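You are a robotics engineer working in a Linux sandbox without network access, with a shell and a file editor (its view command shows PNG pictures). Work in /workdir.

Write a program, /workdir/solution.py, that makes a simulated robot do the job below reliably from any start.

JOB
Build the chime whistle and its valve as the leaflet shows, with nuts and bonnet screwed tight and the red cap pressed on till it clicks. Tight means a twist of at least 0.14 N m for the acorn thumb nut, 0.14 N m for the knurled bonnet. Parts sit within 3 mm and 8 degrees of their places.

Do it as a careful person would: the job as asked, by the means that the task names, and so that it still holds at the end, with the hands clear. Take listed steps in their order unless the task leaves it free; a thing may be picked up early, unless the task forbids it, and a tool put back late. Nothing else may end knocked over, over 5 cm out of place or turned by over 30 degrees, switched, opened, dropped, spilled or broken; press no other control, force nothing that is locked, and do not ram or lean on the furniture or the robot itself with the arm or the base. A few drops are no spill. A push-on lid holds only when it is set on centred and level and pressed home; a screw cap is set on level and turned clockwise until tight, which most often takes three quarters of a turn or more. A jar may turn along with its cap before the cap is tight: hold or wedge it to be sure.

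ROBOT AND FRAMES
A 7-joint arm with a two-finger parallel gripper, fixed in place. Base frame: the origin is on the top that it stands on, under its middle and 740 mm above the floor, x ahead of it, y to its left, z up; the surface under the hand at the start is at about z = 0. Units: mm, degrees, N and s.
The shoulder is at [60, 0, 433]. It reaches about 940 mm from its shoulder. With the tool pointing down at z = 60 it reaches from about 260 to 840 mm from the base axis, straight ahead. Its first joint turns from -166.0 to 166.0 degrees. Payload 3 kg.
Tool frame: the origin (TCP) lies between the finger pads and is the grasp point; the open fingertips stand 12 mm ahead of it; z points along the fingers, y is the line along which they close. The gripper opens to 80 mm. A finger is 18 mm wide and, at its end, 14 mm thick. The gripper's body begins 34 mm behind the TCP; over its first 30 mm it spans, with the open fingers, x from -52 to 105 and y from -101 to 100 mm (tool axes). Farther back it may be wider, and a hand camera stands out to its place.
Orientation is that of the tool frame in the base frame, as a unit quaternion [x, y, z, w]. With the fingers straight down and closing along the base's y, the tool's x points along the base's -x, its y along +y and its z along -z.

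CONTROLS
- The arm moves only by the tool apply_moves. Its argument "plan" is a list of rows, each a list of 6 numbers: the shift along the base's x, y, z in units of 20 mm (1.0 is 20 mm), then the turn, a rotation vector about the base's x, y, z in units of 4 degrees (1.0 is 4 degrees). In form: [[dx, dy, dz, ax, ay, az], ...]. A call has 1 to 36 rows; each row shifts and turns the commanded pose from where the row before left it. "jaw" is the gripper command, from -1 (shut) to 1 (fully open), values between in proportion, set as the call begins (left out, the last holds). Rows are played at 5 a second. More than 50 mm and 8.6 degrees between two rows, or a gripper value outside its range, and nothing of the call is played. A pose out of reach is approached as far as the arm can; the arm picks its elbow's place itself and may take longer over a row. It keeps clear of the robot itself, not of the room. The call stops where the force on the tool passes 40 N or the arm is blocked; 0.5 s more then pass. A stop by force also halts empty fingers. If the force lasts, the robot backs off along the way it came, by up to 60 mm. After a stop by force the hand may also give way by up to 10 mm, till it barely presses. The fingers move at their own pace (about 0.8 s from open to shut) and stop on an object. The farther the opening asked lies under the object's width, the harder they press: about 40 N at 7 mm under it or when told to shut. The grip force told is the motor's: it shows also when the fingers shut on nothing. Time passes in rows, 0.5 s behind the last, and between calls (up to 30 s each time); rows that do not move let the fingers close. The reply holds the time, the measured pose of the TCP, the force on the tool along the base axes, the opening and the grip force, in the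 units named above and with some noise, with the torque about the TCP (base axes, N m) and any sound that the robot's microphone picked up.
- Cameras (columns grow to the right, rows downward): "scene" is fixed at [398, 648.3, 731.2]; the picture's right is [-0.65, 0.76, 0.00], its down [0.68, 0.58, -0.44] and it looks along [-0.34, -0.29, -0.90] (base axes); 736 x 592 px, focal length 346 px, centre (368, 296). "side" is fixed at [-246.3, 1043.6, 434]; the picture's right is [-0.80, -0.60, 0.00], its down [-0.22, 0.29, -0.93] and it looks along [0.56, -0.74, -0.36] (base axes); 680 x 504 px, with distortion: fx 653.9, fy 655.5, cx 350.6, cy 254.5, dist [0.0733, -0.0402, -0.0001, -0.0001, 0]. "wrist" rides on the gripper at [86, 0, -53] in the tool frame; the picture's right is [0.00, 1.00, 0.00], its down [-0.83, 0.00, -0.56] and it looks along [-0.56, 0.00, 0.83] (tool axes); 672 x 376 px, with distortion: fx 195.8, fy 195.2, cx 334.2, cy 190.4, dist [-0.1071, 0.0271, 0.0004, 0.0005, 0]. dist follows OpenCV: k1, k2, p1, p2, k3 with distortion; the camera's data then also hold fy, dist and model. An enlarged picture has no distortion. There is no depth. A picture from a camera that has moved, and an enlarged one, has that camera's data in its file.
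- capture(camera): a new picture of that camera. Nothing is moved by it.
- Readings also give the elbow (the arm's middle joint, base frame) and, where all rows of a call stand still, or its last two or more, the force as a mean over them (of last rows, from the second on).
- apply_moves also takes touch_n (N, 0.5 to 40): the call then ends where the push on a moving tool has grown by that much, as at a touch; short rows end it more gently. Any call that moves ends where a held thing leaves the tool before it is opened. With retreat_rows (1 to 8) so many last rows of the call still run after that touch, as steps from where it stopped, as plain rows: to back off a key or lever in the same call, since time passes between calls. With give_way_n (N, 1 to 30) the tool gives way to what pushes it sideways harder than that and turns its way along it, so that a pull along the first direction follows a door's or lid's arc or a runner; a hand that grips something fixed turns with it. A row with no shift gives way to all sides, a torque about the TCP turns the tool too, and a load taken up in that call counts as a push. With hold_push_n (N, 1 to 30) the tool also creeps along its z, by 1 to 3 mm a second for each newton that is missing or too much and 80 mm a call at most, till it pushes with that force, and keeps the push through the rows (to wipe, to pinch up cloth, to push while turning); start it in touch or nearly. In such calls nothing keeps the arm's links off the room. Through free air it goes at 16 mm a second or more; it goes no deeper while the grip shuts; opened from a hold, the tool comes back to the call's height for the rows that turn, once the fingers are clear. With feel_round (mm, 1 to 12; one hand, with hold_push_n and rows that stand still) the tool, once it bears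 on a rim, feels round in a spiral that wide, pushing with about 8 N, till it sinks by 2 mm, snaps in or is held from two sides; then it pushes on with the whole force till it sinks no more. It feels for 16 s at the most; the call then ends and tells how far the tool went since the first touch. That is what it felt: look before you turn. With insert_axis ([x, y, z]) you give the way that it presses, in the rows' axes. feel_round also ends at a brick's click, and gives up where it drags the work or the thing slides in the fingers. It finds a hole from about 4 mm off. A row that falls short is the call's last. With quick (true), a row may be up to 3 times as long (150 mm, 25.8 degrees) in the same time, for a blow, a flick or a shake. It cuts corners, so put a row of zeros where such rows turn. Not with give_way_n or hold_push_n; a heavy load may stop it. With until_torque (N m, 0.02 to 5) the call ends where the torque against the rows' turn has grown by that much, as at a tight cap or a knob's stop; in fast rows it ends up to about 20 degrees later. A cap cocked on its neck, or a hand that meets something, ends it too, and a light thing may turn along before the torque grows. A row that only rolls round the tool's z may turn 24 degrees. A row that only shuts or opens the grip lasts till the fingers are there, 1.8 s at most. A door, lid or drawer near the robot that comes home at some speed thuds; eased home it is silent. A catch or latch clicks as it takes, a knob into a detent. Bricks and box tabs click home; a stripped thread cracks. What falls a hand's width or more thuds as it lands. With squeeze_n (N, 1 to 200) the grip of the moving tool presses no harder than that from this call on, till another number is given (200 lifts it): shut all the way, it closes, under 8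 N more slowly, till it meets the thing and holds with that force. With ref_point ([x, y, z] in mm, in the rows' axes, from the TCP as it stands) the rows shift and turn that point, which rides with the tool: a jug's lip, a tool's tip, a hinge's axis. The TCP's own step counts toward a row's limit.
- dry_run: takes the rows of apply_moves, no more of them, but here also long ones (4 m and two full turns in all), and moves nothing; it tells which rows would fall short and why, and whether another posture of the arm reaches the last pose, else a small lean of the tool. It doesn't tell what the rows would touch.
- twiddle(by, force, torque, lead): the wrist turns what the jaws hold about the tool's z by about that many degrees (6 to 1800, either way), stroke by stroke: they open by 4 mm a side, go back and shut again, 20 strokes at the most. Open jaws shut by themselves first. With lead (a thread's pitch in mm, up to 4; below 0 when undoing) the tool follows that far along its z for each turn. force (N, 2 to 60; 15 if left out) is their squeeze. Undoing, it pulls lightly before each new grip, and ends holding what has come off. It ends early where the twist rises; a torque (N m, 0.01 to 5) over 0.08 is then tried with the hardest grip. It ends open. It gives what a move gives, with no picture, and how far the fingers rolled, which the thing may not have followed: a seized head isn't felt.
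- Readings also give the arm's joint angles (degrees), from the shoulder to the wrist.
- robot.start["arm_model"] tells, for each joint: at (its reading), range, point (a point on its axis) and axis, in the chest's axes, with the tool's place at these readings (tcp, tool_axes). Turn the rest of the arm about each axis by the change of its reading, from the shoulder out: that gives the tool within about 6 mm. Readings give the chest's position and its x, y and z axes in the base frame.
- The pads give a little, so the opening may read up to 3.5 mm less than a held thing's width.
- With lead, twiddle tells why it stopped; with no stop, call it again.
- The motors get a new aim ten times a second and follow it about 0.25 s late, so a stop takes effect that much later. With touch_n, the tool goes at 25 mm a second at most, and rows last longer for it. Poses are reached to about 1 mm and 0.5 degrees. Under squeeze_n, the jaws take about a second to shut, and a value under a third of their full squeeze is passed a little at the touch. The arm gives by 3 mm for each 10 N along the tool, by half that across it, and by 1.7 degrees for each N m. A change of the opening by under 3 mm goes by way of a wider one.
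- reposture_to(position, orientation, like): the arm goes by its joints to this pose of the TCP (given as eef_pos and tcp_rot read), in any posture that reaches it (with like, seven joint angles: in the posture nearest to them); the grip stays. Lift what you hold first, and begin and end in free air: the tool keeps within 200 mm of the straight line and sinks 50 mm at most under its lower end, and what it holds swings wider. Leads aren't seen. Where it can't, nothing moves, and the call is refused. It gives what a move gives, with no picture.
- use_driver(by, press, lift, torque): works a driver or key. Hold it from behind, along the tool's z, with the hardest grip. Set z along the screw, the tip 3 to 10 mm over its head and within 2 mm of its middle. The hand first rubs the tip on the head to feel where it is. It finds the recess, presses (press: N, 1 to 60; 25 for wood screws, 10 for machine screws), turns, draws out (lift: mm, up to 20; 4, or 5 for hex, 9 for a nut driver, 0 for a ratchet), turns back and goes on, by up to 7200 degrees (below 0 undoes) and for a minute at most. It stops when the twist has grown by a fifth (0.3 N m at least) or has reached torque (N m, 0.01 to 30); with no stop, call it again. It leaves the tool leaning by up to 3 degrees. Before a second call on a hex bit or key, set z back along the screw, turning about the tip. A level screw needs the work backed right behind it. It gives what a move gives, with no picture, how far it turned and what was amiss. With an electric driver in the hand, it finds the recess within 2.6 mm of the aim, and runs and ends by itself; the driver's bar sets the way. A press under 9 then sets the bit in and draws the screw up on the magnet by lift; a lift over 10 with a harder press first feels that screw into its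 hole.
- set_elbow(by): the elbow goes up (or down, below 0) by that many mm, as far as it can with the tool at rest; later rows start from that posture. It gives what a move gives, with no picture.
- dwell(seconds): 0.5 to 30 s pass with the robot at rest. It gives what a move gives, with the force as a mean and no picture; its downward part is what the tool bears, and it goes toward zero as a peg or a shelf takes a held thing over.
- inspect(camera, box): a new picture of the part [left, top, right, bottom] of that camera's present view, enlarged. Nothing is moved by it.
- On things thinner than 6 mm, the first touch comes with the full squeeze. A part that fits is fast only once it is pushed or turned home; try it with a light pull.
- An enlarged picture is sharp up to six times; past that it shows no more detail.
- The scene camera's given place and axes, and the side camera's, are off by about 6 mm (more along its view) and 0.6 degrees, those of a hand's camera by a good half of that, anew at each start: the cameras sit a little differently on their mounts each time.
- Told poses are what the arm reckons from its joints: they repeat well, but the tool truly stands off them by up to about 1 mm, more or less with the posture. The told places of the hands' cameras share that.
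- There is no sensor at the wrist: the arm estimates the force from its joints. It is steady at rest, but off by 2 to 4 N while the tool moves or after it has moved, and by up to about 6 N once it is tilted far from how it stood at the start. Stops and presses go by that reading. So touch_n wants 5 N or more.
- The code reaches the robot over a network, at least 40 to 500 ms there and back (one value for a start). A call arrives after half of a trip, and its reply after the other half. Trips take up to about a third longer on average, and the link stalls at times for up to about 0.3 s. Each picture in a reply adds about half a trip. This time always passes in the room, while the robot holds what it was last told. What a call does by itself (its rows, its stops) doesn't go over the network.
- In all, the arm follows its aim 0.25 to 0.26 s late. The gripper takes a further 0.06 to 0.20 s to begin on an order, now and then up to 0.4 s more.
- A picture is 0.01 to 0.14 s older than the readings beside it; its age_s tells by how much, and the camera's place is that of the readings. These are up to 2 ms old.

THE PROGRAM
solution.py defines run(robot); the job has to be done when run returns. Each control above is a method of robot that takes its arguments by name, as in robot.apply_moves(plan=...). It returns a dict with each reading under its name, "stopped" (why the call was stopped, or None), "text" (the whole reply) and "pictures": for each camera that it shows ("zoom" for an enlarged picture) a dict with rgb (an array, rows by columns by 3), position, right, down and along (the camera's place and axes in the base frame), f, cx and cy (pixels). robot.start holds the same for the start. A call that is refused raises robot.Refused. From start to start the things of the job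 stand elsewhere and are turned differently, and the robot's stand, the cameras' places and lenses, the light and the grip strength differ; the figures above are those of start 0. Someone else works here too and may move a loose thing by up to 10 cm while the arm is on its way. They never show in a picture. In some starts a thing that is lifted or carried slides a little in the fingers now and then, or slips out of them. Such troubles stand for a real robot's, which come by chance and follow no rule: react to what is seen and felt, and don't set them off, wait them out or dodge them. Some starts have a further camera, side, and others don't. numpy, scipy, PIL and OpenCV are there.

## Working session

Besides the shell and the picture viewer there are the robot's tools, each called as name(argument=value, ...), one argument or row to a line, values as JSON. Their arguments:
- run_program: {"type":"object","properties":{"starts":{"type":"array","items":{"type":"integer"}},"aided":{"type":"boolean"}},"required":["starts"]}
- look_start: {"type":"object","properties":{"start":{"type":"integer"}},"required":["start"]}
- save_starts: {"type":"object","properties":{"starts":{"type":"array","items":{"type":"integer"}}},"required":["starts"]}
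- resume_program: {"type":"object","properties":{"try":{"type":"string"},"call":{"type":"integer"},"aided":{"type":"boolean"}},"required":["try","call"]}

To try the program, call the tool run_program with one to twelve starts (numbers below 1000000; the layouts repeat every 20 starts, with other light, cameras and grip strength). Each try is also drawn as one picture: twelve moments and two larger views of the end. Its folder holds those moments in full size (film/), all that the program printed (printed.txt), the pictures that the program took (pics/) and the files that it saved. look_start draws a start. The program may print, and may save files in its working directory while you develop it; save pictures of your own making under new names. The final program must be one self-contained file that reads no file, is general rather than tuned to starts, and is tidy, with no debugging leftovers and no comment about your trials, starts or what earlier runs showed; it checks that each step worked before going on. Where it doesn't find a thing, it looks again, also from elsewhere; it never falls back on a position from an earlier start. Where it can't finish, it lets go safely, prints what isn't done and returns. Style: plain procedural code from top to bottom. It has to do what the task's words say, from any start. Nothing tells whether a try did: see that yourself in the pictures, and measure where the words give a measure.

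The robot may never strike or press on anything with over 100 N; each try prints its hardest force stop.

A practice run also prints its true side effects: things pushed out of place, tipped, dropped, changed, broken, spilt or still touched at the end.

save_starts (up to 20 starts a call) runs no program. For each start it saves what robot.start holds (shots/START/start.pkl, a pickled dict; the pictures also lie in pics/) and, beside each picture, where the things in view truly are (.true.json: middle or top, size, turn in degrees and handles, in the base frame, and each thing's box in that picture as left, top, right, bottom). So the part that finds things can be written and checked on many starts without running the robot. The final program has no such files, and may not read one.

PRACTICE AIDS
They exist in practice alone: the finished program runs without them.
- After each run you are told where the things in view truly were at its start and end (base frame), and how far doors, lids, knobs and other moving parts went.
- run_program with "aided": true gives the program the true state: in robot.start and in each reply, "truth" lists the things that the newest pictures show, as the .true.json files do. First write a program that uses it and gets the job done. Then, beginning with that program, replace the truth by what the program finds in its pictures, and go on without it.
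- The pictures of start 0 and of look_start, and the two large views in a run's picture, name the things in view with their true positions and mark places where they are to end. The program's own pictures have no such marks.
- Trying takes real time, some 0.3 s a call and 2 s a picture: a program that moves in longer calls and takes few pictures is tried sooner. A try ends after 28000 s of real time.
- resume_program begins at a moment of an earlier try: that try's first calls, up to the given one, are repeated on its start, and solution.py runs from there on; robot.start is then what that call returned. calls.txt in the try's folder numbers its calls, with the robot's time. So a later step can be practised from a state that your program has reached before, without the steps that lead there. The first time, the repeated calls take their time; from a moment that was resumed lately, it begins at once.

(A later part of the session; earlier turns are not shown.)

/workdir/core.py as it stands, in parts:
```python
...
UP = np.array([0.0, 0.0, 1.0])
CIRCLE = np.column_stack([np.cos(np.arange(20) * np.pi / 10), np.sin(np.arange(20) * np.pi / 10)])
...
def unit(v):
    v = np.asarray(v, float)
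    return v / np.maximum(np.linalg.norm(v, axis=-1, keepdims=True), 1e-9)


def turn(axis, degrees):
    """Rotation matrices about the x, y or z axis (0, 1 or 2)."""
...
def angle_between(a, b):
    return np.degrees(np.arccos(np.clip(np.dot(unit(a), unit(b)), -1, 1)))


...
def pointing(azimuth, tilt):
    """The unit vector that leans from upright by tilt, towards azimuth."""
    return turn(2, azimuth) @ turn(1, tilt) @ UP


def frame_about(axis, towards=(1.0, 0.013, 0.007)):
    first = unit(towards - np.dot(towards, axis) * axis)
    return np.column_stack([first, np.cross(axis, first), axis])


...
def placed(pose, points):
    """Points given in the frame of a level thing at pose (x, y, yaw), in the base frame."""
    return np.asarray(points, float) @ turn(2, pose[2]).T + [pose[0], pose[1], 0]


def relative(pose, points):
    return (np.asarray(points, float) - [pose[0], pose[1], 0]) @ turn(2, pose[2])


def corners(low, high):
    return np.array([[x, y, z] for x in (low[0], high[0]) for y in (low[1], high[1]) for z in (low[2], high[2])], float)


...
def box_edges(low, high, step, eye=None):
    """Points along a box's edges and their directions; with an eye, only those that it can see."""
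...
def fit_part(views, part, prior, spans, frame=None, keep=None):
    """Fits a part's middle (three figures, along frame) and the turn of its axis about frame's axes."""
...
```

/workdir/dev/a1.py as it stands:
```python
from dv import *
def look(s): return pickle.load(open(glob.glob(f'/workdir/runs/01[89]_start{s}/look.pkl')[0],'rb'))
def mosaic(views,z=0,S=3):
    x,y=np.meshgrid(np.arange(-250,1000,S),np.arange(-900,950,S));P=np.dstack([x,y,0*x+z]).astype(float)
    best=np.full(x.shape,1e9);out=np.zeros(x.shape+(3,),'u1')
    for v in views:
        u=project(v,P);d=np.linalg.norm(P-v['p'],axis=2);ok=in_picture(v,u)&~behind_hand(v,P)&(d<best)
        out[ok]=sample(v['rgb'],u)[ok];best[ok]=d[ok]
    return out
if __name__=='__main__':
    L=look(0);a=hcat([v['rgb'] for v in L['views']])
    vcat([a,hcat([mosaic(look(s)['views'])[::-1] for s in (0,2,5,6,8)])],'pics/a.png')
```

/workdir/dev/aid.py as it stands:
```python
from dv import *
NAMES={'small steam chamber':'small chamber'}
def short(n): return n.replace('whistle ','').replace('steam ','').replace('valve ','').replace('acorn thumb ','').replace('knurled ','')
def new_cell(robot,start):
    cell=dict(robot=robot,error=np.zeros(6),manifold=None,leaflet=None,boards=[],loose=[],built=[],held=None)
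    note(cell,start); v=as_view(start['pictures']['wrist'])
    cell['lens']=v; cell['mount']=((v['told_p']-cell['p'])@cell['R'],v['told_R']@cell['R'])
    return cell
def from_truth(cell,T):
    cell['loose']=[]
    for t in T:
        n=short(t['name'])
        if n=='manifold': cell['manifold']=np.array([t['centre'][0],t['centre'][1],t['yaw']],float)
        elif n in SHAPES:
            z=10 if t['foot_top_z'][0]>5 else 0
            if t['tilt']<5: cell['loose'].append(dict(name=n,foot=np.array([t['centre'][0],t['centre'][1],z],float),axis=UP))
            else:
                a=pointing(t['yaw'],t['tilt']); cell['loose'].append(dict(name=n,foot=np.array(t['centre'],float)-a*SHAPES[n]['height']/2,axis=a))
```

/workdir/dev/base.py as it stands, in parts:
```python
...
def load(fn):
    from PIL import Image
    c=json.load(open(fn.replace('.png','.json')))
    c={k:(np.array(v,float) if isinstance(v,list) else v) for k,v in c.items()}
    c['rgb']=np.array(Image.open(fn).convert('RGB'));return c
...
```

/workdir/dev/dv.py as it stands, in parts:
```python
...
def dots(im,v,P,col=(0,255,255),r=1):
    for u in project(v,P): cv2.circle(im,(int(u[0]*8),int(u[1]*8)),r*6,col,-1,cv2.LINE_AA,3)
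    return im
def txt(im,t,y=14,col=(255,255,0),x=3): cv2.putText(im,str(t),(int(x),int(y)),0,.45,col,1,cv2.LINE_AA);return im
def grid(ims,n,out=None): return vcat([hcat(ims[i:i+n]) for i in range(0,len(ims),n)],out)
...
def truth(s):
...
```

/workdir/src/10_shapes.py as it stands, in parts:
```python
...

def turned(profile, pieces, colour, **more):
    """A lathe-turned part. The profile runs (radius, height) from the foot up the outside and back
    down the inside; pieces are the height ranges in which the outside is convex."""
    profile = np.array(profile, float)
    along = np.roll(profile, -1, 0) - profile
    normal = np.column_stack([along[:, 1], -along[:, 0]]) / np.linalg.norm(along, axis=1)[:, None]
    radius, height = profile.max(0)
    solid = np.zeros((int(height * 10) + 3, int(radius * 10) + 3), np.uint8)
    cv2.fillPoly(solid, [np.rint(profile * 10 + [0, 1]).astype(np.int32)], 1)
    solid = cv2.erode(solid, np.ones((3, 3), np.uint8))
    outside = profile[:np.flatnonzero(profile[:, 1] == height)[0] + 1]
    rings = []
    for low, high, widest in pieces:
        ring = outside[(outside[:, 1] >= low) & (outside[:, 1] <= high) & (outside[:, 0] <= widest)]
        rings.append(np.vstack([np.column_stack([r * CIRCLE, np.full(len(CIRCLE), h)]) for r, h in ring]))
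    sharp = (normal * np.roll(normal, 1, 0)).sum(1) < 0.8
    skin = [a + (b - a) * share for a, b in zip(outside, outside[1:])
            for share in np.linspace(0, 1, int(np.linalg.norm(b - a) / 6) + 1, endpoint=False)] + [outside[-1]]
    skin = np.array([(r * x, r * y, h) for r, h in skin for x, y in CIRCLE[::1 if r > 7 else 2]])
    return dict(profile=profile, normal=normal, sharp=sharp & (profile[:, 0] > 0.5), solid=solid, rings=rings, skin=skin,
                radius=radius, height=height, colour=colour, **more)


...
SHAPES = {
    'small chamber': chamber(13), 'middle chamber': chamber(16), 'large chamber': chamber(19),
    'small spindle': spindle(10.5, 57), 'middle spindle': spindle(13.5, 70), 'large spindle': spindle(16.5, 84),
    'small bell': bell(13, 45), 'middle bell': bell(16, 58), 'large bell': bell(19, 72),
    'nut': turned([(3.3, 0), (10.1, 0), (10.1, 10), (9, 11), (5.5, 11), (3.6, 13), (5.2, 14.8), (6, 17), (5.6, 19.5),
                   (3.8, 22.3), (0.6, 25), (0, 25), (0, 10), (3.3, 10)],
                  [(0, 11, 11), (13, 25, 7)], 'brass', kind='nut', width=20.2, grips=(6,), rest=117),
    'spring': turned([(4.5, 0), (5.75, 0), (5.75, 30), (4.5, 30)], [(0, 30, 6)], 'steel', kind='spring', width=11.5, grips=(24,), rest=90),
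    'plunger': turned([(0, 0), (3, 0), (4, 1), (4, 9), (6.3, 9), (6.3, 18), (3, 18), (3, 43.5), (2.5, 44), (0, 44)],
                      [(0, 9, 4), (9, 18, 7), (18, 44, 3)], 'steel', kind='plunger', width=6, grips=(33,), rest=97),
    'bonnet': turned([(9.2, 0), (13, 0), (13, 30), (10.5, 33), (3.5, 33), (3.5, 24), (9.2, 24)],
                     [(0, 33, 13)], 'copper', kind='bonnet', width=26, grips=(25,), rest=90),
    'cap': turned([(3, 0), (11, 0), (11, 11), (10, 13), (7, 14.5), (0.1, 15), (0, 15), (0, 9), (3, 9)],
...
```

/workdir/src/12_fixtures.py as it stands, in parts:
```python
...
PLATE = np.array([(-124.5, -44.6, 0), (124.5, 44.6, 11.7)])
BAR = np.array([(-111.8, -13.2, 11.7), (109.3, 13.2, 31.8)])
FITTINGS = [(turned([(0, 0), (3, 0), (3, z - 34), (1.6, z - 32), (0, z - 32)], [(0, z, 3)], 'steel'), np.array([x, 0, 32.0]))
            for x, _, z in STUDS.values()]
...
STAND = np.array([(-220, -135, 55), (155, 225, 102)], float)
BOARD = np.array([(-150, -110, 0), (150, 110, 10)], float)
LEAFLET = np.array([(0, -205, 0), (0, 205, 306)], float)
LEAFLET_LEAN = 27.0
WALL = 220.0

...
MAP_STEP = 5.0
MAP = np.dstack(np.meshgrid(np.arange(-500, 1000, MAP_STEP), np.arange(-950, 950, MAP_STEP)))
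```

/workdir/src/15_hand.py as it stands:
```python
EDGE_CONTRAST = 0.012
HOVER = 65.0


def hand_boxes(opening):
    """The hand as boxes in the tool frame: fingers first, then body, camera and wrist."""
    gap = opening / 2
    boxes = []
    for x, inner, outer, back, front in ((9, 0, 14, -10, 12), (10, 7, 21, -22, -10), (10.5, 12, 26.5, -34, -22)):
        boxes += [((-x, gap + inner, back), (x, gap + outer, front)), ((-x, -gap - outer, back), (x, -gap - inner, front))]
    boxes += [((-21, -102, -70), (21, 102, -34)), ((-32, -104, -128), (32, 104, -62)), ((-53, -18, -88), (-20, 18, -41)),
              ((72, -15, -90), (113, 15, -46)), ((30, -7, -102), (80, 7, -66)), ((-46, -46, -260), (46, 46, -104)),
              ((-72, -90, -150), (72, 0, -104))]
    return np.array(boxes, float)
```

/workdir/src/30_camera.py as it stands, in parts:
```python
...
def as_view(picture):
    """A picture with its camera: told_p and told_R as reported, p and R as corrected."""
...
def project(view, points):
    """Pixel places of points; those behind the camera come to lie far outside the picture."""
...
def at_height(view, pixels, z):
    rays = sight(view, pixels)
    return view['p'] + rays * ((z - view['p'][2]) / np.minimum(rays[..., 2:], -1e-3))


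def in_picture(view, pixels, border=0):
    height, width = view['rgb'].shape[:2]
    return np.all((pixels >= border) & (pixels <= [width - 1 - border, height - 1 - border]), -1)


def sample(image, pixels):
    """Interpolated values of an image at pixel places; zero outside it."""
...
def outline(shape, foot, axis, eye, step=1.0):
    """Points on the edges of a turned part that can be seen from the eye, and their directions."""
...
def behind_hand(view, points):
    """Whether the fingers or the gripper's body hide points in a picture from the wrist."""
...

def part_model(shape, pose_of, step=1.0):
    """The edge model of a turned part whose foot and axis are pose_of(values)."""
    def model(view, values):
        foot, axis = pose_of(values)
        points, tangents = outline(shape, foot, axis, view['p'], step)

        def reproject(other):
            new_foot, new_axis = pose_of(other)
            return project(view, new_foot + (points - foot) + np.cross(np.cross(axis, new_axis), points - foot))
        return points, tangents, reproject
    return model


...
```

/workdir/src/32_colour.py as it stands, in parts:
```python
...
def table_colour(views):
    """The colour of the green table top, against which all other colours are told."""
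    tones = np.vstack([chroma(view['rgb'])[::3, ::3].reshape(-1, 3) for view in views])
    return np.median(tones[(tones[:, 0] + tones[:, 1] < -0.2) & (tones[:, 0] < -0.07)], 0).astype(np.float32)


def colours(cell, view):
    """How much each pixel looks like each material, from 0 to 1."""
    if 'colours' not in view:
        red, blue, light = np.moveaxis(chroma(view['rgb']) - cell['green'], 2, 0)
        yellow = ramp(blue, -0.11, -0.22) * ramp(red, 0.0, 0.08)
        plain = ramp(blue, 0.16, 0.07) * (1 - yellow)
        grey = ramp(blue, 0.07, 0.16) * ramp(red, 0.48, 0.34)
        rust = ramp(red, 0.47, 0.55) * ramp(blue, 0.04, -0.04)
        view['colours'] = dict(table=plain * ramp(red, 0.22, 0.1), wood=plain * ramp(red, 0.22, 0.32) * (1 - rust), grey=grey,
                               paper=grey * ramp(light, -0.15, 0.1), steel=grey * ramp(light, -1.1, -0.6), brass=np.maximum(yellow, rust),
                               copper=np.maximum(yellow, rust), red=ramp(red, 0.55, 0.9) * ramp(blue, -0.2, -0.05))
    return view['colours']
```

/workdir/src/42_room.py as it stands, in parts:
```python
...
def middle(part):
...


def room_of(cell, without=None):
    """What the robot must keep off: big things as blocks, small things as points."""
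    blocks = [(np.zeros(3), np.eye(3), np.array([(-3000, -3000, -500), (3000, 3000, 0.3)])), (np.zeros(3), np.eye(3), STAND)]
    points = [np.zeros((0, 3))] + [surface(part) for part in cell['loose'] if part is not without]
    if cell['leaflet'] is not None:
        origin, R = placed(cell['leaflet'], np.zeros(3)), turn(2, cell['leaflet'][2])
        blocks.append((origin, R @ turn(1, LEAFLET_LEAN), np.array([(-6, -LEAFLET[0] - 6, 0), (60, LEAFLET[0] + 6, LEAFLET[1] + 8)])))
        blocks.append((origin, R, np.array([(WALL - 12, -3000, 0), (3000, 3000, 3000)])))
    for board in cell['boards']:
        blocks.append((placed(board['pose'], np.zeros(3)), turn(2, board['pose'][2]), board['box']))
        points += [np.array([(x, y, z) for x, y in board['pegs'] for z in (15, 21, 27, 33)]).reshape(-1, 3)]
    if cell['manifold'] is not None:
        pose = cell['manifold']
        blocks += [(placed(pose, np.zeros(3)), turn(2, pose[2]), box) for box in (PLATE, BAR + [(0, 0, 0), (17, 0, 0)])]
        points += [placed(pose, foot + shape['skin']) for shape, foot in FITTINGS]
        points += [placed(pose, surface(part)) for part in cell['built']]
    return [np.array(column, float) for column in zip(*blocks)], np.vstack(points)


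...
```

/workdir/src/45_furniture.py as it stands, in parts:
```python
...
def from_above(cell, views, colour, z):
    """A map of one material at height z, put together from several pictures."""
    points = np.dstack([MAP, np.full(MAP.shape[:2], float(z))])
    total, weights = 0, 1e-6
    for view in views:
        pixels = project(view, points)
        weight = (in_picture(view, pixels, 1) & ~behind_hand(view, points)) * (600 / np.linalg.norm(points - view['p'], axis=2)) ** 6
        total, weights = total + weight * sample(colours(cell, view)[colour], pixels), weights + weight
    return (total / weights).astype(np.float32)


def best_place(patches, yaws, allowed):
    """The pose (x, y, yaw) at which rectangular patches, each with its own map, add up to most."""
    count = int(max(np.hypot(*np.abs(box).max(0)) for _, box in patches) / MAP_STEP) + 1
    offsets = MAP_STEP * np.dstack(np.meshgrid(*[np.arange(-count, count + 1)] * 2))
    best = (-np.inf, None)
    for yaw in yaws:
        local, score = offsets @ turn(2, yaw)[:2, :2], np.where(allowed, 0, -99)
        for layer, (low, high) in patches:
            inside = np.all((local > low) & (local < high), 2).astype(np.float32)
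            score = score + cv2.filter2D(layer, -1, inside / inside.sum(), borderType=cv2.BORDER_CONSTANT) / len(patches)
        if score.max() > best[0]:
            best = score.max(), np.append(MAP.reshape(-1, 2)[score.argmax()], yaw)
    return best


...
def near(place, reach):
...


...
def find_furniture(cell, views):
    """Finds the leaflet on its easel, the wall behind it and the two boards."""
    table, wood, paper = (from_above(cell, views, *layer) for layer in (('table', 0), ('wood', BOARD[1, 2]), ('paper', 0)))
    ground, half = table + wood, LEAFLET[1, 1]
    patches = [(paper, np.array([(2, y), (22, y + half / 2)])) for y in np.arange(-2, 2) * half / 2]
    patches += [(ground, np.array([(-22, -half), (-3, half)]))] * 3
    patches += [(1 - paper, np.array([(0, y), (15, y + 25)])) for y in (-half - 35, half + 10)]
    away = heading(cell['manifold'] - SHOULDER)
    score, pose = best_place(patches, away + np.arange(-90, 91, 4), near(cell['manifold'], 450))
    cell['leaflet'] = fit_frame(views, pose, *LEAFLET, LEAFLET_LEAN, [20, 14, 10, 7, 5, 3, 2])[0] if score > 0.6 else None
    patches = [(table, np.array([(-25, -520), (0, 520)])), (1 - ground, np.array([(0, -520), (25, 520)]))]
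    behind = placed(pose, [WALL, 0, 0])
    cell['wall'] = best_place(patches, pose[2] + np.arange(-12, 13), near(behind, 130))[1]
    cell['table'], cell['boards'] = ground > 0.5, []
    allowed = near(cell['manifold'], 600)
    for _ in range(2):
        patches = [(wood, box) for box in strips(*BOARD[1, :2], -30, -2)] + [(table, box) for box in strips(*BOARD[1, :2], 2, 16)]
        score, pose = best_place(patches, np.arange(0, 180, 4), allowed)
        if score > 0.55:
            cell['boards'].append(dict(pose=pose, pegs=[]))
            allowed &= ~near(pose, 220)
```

View /workdir/pics/a.png

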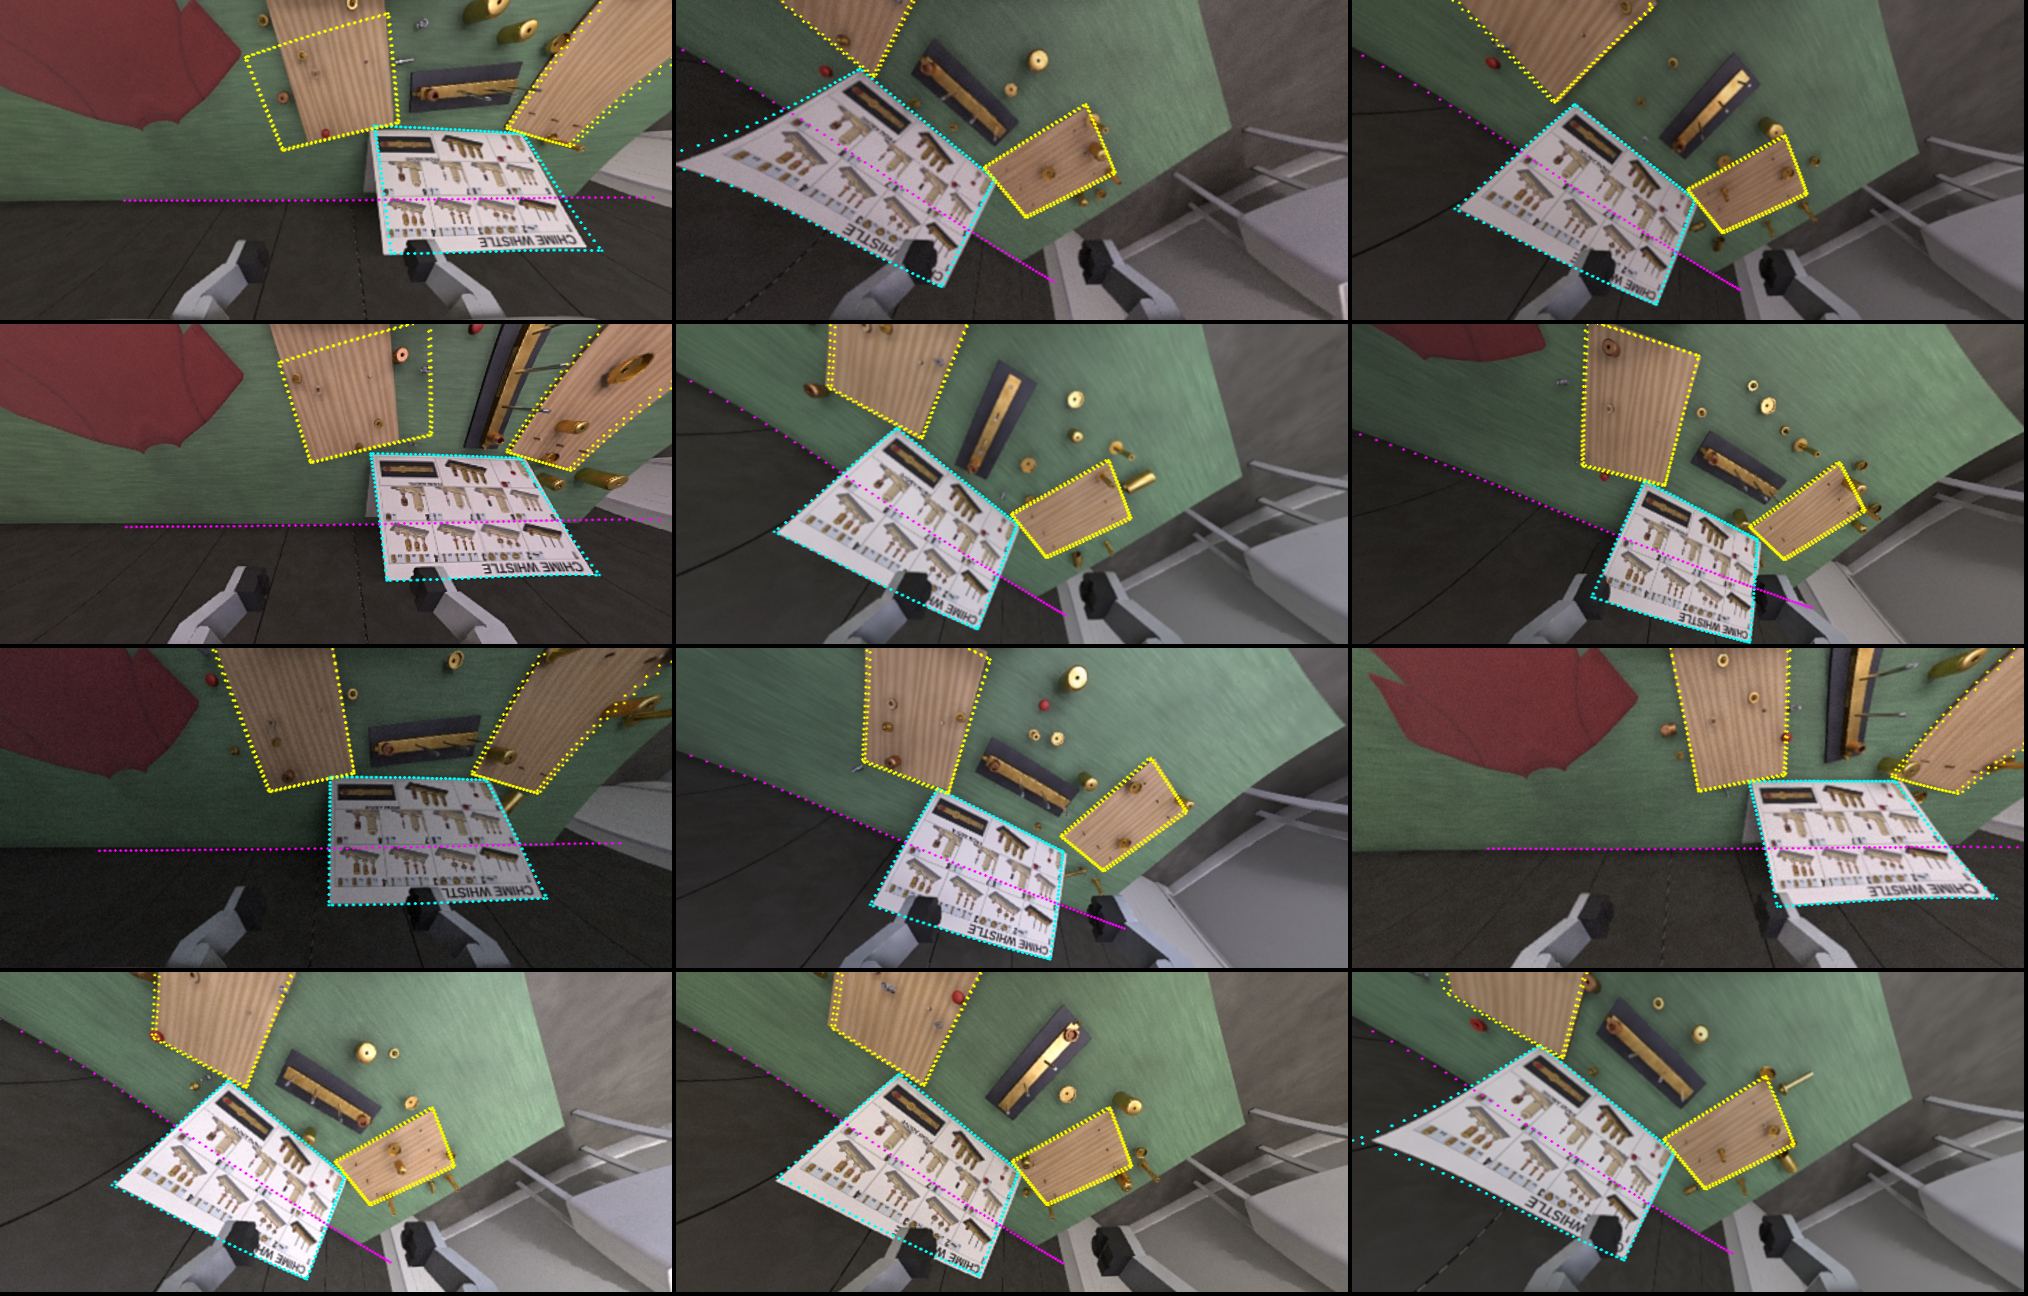

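```bash
cd /workdir; python - <<'E'
t=open('src/45_furniture.py').read()
t=t.replace('''    total, weights = 0, 1e-6
    for view in views:
        pixels = project(view, points)
        weight = (in_picture(view, pixels, 1) & ~behind_hand(view, points)) * (600 / np.linalg.norm(points - view['p'], axis=2)) ** 6
        total, weights = total + weight * sample(colours(cell, view)[colour], pixels), weights + weight
''','''    total, weights = 0.4e-4, 1e-4
    for view in views:
        pixels = project(view, points)
        weight = (sample(uncovered(view), pixels) > 0.99) * (600 / np.linalg.norm(points - view['p'], axis=2)) ** 6
        total, weights = total + weight * sample(colours(cell, view)[colour], pixels), weights + weight
''')
t=t.replace('''    best = (-np.inf, None)
    for yaw in yaws:
        local, score = offsets @ turn(2, yaw)[:2, :2], np.where(allowed, 0, -99)
        for layer, (low, high) in patches:
            inside = np.all((local > low) & (local < high), 2).astype(np.float32)
            score = score + cv2.filter2D(layer, -1, inside / inside.sum(), borderType=cv2.BORDER_CONSTANT) / len(patches)
        if score.max() > best[0]:
            best = score.max(), np.append(MAP.reshape(-1, 2)[score.argmax()], yaw)
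    return best
''','''    crop = tuple(slice(max(0, index.min() - count), index.max() + count) for index in np.nonzero(allowed))
    best = (-np.inf, None)
    for yaw in yaws:
        local, kernels = offsets @ turn(2, yaw)[:2, :2], {}
        for layer, (low, high) in patches:
            inside = np.all((local > low) & (local < high), 2).astype(np.float32)
            kernels[id(layer)] = layer, kernels.get(id(layer), (0, 0))[1] + inside / (inside.sum() * len(patches))
        score = allowed[crop] * sum(cv2.filter2D(layer[crop], -1, kernel, borderType=cv2.BORDER_CONSTANT) for layer, kernel in kernels.values())
        if score.max() > best[0]:
            best = score.max(), np.append(MAP[crop].reshape(-1, 2)[score.argmax()], yaw)
    return best
''')
t=t.replace('''    patches += [(1 - paper, np.array([(0, y), (15, y + 25)])) for y in (-half - 35, half + 10)]
''','''    patches += [(ground, np.array([(-5, y), (10, y + 25)])) for y in (-half - 35, half + 10)]
''')
open('src/45_furniture.py','w').write(t)
t=open('src/30_camera.py').read()
t=t.replace('''def part_model(''','''def paint(view, image, points, value):
    """Fills the outline of a convex body, or of as much of it as lies before the camera."""
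    depth = (points - view['p']) @ view['R'][2] - 8
    a, b = np.nonzero((depth[:, None] > 0) & (depth < 0))
    points = np.vstack([points[depth > 0], points[a] + (points[b] - points[a]) * (depth[a] / (depth[a] - depth[b]))[:, None]])
    if len(points):
        cv2.fillConvexPoly(image, cv2.convexHull(np.rint(project(view, points)).astype(np.int32)), value)


def uncovered(view):
    """A mask of the pixels that do not show the hand."""
    if 'uncovered' not in view:
        view['uncovered'] = np.ones(view['rgb'].shape[:2], np.float32)
        p, R, opening = view['tool']
        for low, high in hand_boxes(opening)[:7]:
            paint(view, view['uncovered'], p + box_edges(low - 1.5, high + 1.5, 10)[0] @ R.T, 0)
    return view['uncovered']


def part_model(''')
open('src/30_camera.py','w').write(t)
t=open('src/42_room.py').read()
t=t.replace('''    if cell['leaflet'] is not None:
        origin, R = placed(cell['leaflet'], np.zeros(3)), turn(2, cell['leaflet'][2])
        blocks.append((origin, R @ turn(1, LEAFLET_LEAN), np.array([(-6, -LEAFLET[0] - 6, 0), (60, LEAFLET[0] + 6, LEAFLET[1] + 8)])))
        blocks.append((origin, R, np.array([(WALL - 12, -3000, 0), (3000, 3000, 3000)])))
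''','''    if cell['wall'] is not None:
        blocks.append((placed(cell['wall'], np.zeros(3)), turn(2, cell['wall'][2]), np.array([(-12, -3000, 0), (3000, 3000, 3000)])))
    if cell['leaflet'] is not None:
        origin, R = placed(cell['leaflet'], np.zeros(3)), turn(2, cell['leaflet'][2])
        blocks.append((origin, R @ turn(1, LEAFLET_LEAN), LEAFLET + [(-6, -6, 0), (60, 6, 8)]))
        blocks.append((origin, R, EASEL))
''').replace("board['box']))","BOARD))")
open('src/42_room.py','w').write(t)
t=open('src/12_fixtures.py').read()
t=t.replace("LEAFLET_LEAN = 27.0","LEAFLET_LEAN = 27.0\nEASEL = np.array([(60, -211, 0), (220, 211, 120)], float)")
open('src/12_fixtures.py','w').write(t)
E
cat > src/47_parts.py <<'E'
# ---------------------------------------------------------------- finding the parts

def ground_under(cell, point):
    on_board = any(np.all(np.abs(relative(board['pose'], point)[:2]) < BOARD[1, :2]) for board in cell['boards'])
    return BOARD[1, 2] if on_board else 0.0


def resting(name, spot, axis, ground):
    """A part with its middle over a spot and its lowest point on the ground."""
    shape = SHAPES[name]
    lowest_point = (shape['profile'][:, 1] * axis[2] - shape['profile'][:, 0] * np.hypot(*axis[:2])).min()
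    return dict(name=name, axis=axis, foot=np.append(spot[:2] - axis[:2] * shape['height'] / 2, ground - lowest_point))


def stances(shape):
    """The directions that the axis of a part at rest can have."""
    axes = [UP] + list(pointing(np.arange(0, 360, 15), shape['rest']))
    return axes + [-UP] * (shape['kind'] in ('chamber', 'bell', 'bonnet', 'cap'))


def bodies(part):
    """The convex pieces of a part, as points."""
    frame = frame_about(part['axis'])
    return [part['foot'] + ring @ frame.T for ring in SHAPES[part['name']]['rings']]


def free_ground(cell, view):
    """A mask of the pixels that show neither the hand nor any of the big things."""
    mask = uncovered(view).copy()
    big = [box_edges(STAND[0] - 8, STAND[1] + 8, 40)[0]]
    if cell['leaflet'] is not None:
        sheet = box_edges(LEAFLET[0] - [5, 8, 5], LEAFLET[1] + 8, 40)[0] @ turn(1, LEAFLET_LEAN).T
        big.append(placed(cell['leaflet'], np.vstack([sheet, corners(*EASEL) * [1, 1, 0]])))
    pieces = [corners(low - 2, high + 2) for low, high in (PLATE, BAR + [(0, 0, 0), (32, 0, 0)])]
    pieces += [foot + ring * [1.3, 1.3, 1.02] for shape, foot in FITTINGS for ring in shape['rings']]
    pieces += [body + 2 * unit(body - middle(part)) for part in cell['built'] for body in bodies(part)]
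    for body in big + [placed(cell['manifold'], piece) for piece in pieces]:
        paint(view, mask, body, 0)
    return mask


def flatten(cell, view):
    """What a picture shows, laid out on the table top at one millimetre a pixel."""
    height, width = view['rgb'].shape[:2]
    rim = at_height(view, np.array([(0, 0), (width, 0), (0, height), (width, height)]), 0)[:, :2]
    centre = at_height(view, np.array([width, height]) / 2, 0)[:2]
    origin, end = np.maximum(rim.min(0), centre - 380) - 70, np.minimum(rim.max(0), centre + 380) + 70
    x, y = np.meshgrid(*[np.arange(a, b) for a, b in zip(origin, end)])
    pixels = project(view, np.dstack([x, y, 0 * x]))
    known = (sample(free_ground(cell, view), pixels) > 0.99) & (sample(cell['table'], (np.dstack([x, y]) - MAP[0, 0]) / MAP_STEP) > 0.5)
    flat = dict(view=view, origin=origin, known=known.astype(np.float32))
    for colour, gap in (('brass', 7), ('steel', 5), ('red', 9)):
        mask = sample(colours(cell, view)[colour], pixels)
        if colour == 'red':
            cloth = cv2.morphologyEx((mask > 0.1).astype(np.uint8), cv2.MORPH_OPEN, np.ones((33, 33)))
            mask *= 1 - cv2.dilate(cloth, np.ones((9, 9)))
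        flat[colour] = cv2.morphologyEx(mask * known, cv2.MORPH_CLOSE, cv2.getStructuringElement(cv2.MORPH_ELLIPSE, (gap, gap)))
    flat['steel'] *= 1 - cv2.dilate(np.maximum(flat['brass'], flat['red']), np.ones((5, 5)))
    return flat


def silhouette(flat, part):
    """The patch of table that a part hides, as a small mask and the place of its corner."""
    eye = flat['view']['p']
    shadows = [eye[:2] + (body - eye)[:, :2] * eye[2] / (eye[2] - body[:, 2:]) - flat['origin'] for body in bodies(part)]
    corner = np.floor(np.vstack(shadows).min(0)).astype(int) - 5
    mask = np.zeros((np.vstack(shadows).max(0).astype(int) - corner + 7)[::-1].clip(1, 400), np.float32)
    for shadow in shadows:
        cv2.fillConvexPoly(mask, cv2.convexHull(np.rint((shadow - corner) * 8).astype(np.int32)), 1, cv2.LINE_8, 3)
    return mask, corner


def window(image, corner, size):
    """A piece of an image, with zeros where it reaches beyond the image."""
    return cv2.warpAffine(image, np.array([[1, 0, -corner[0]], [0, 1, -corner[1]]], float), (int(size[1]), int(size[0])))


def coverage(flat, part):
    """How much of a part's outline is in sight, is filled by its colour, and is overrun by it."""
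    mask, corner = silhouette(flat, part)
    colour, known = (window(flat[key], corner, mask.shape) for key in (SHAPES[part['name']]['colour'], 'known'))
    rim = (cv2.dilate(mask, np.ones((7, 7))) - cv2.dilate(mask, np.ones((3, 3)))) * known
    seen = (mask * known).sum()
    return seen / mask.sum(), (mask * known * colour).sum() / (seen + 1), (rim * colour).sum() / (rim.sum() + 1)


def match_outline(cell, flat, colour, name, axis, spot, reach):
    """Shifts a part by up to reach mm to where its outline covers most of a colour."""
    part = resting(name, spot, axis, ground_under(cell, spot))
    mask, corner = silhouette(flat, part)
    gains = cv2.matchTemplate(window(colour, corner - reach, np.add(mask.shape, 2 * reach)), mask, cv2.TM_CCORR)
    shift = np.array(np.unravel_index(gains.argmax(), gains.shape)[::-1]) - reach
    return gains.max(), spot + np.append(shift, 0) * (1 - middle(part)[2] / flat['view']['p'][2])


def settle(cell, flat, name, axis, spot, spans=(2, 1.3, 0.8, 0.6)):
    """Fits a resting part to a picture's edges; its merit tells how well it explains the picture."""
    best = dict(merit=-1)
    for ground in {ground_under(cell, spot + 7 * np.append(way, 0)) for way in CIRCLE[::3]}:
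        part = resting(name, spot, axis, ground_under(cell, spot))
        ray = middle(part) - flat['view']['p']
        part = resting(name, spot + ray * (ground - ground_under(cell, spot)) / ray[2], axis, ground)
        part, support = fit_part([flat['view']], part, [3, 3, 0.01, 0.01, 0.01, 10], spans)
        seen, filled, overrun = coverage(flat, part)
        merit = support * min(1, filled / SHAPES[name]['filled']) * (1 - overrun) * min(1, seen + 0.15)
        merit *= (1 if ground == ground_under(cell, middle(part)) else 0.8) * (1 if axis[2] > -0.9 else 0.93)
        if merit > best['merit']:
            best = dict(part, merit=merit, seen=seen)
    return best


def identify(cell, flat, colour, blob):
    """The part that best explains a patch of one colour."""
    rows, columns = np.nonzero(blob)
    gain, eye = (flat[colour] - 0.4) * flat['known'], flat['view']['p']
    centre = np.append(flat['origin'] + [columns.mean(), rows.mean()], 0)
    reach, guesses = int(min(max(np.ptp(rows), np.ptp(columns)) / 2, 45)) + 4, []
    for name, shape in SHAPES.items():
        for axis in stances(shape) if shape['colour'] == colour else []:
            spot = centre + (eye - centre) * middle(resting(name, centre, axis, ground_under(cell, centre)))[2] / eye[2]
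            guesses.append((*match_outline(cell, flat, gain, name, axis, spot * [1, 1, 0], reach), name, axis))
    guesses.sort(key=lambda guess: -guess[0])
    tried, best = [], dict(merit=0)
    for score, spot, name, axis in guesses:
        if len(tried) == (14 if best['merit'] < SURE else 8) or score < (0.3 if best['merit'] < SURE else 0.75) * guesses[0][0]:
            break
        if all(name != other or np.dot(axis, way) < 0.8 for other, way in tried):
            tried.append((name, axis))
            part = settle(cell, flat, name, axis, match_outline(cell, flat, gain, name, axis, spot, 6)[1])
            best = max(best, part, key=lambda found: found['merit'])
    return best


def parts_in(cell, flat):
    """All the parts that a picture shows."""
    found = []
    for colour in ('brass', 'red', 'steel'):
        spent = np.zeros(flat['known'].shape, bool)
        for _ in range(20):
            mask = ((flat[colour] * flat['known'] > 0.5) & ~spent).astype(np.uint8)
            count, labels, stats, _ = cv2.connectedComponentsWithStats(cv2.morphologyEx(mask, cv2.MORPH_OPEN, np.ones((3, 3))))
            if count < 2 or stats[1:, 4].max() < (40 if colour == 'steel' else 110):
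                break
            blob = labels == 1 + stats[1:, 4].argmax()
            part = identify(cell, flat, colour, blob)
            before = flat['known'][blob].sum()
            if part['merit'] > DOUBTFUL:
                found.append(part)
                mask, corner = silhouette(flat, part)
                flat['known'] *= 1 - window(cv2.dilate(mask, np.ones((5, 5))), -corner, blob.shape)
            if flat['known'][blob].sum() > before - 40:
                spent |= blob
    return found
E
python - <<'E'
t=open('/workdir/src/10_shapes.py').read()
t=t.replace("'copper', kind='bonnet'","'brass', kind='bonnet'").replace("def turned(profile, pieces, colour, **more):","def turned(profile, pieces, colour, filled=0.9, **more):").replace("colour=colour, **more)","colour=colour, filled=filled, **more)")
t=t.replace("'steel', kind='spring'","'steel', 0.7, kind='spring'").replace("'steel', kind='plunger'","'steel', 0.7, kind='plunger'")
open('/workdir/src/10_shapes.py','w').write(t)
t=open('/workdir/src/32_colour.py').read()
t=t.replace("""brass=np.maximum(yellow, rust),
                               copper=np.maximum(yellow, rust), red""","""
                               brass=np.maximum(yellow, rust), red""").replace("-0.6), \n","-0.6),\n")
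open('/workdir/src/32_colour.py','w').write(t)
t=open('/workdir/src/15_hand.py').read()
t=t.replace("HOVER = 65.0","HOVER = 65.0\nSURE, DOUBTFUL = 0.55, 0.25")
open('/workdir/src/15_hand.py','w').write(t)
t=open('/workdir/src/45_furniture.py').read()
t=t.replace("""    cell['table'], cell['boards'] = ground > 0.5, []
""","""    disc = cv2.getStructuringElement(cv2.MORPH_ELLIPSE, (25, 25))
    top = cv2.morphologyEx((ground > 0.3).astype(np.uint8), cv2.MORPH_CLOSE, disc) & near(cell['manifold'], 900)
    cell['table'], cell['boards'] = top.astype(np.float32), []
""")
open('/workdir/src/45_furniture.py','w').write(t)
E
sed -i 's/manifold=None,leaflet=None/manifold=None,wall=None,leaflet=None/' dev/aid.py
sh build.sh; cat > dev/b1.py <<'E'
from a1 import *
from aid import from_truth
s=int(sys.argv[1]);L=pickle.load(open(f'runs/005_start{s}/log.pkl','rb'))
def mk(p): v=as_view(p);v['tool']=(*p['tool'],p['opening']);return v
W=[mk(p) for p in L if p['tag']=='wide'];V=[mk(p) for p in L if p['tag']=='tile']
cell=dict(green=table_colour(W),built=[]);from_truth(cell,truth(s));T=cell['loose'];find_furniture(cell,W);ims=[]
for i,v in enumerate(V):
    c=at_height(v,np.array([336,188]),0)
    if np.linalg.norm(c-v['p'])>480 or np.linalg.norm(c[:2]-cell['manifold'][:2])>520: continue
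    t=time.time();flat=flatten(cell,v);F=parts_in(cell,flat);im=v['rgb'].copy();out=[]
    for f in F:
        q=min(T,key=lambda q:np.linalg.norm(middle(q)-middle(f)));d=np.linalg.norm(middle(q)-middle(f));ok=q['name']==f['name'] and d<12 and angle_between(q['axis'],f['axis'])<20
        dots(im,v,outline(SHAPES[f['name']],f['foot'],f['axis'],v['p'])[0][::2],(0,255,255) if ok else (255,0,255));u=project(v,middle(f));txt(im,f"{f['name']} {f['merit']:.2f}",int(u[1])-18,(255,255,255),u[0]-40)
        out.append(f"{'' if ok else '!!'}{f['name']} {f['merit']:.2f}"+('' if ok else f" (true {q['name']} d{d:.0f} seen {f['seen']:.1f})"))
    print(i,round(time.time()-t,1),'; '.join(out))
    if F: ims.append(txt(im,i))
grid(ims[:12],3,'pics/a.png')
E
python dev/b1.py 11
```

```text
1 0.5 !!cap 0.70 (true spring d88 seen 1.0); plunger 0.69; spring 0.48
4 0.7 !!cap 0.72 (true spring d84 seen 1.0); spring 0.67; !!spring 0.70 (true plunger d9 seen 1.0)
8 0.5 nut 0.43
9 0.6 !!cap 0.61 (true spring d81 seen 1.0); spring 0.72
12 0.6 !!cap 0.65 (true spring d90 seen 1.0); spring 0.72; plunger 0.45
13 1.0 !!small bell 0.30 (true small bell d2 seen 0.3); nut 0.58
16 0.9 nut 0.55; !!cap 0.59 (true spring d98 seen 0.8)
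17 3.3 !!middle bell 0.51 (true large bell d28 seen 0.6); !!large spindle 0.64 (true large spindle d3 seen 0.9); middle chamber 0.59; !!large chamber 0.47 (true large chamber d3 seen 1.0); small chamber 0.63; !!nut 0.28 (true large bell d24 seen 0.3); !!nut 0.36 (true small spindle d17 seen 0.2)
20 1.8 !!large bell 0.50 (true large bell d10 seen 0.8); middle chamber 0.47; small chamber 0.51; small spindle 0.65
21 0.6 nut 0.52
24 3.8 !!large spindle 0.65 (true large spindle d6 seen 1.0); !!middle chamber 0.49 (true large chamber d6 seen 1.0); !!small bell 0.46 (true middle chamber d13 seen 0.6); !!nut 0.33 (true small chamber d5 seen 0.3)
25 1.8 middle chamber 0.66; !!middle chamber 0.64 (true large chamber d7 seen 0.9); small spindle 0.60
28 1.6 !!large spindle 0.50 (true large chamber d28 seen 0.6)
29 1.5 !!large spindle 0.64 (true large spindle d2 seen 1.0); !!middle bell 0.47 (true large chamber d15 seen 1.0)
```

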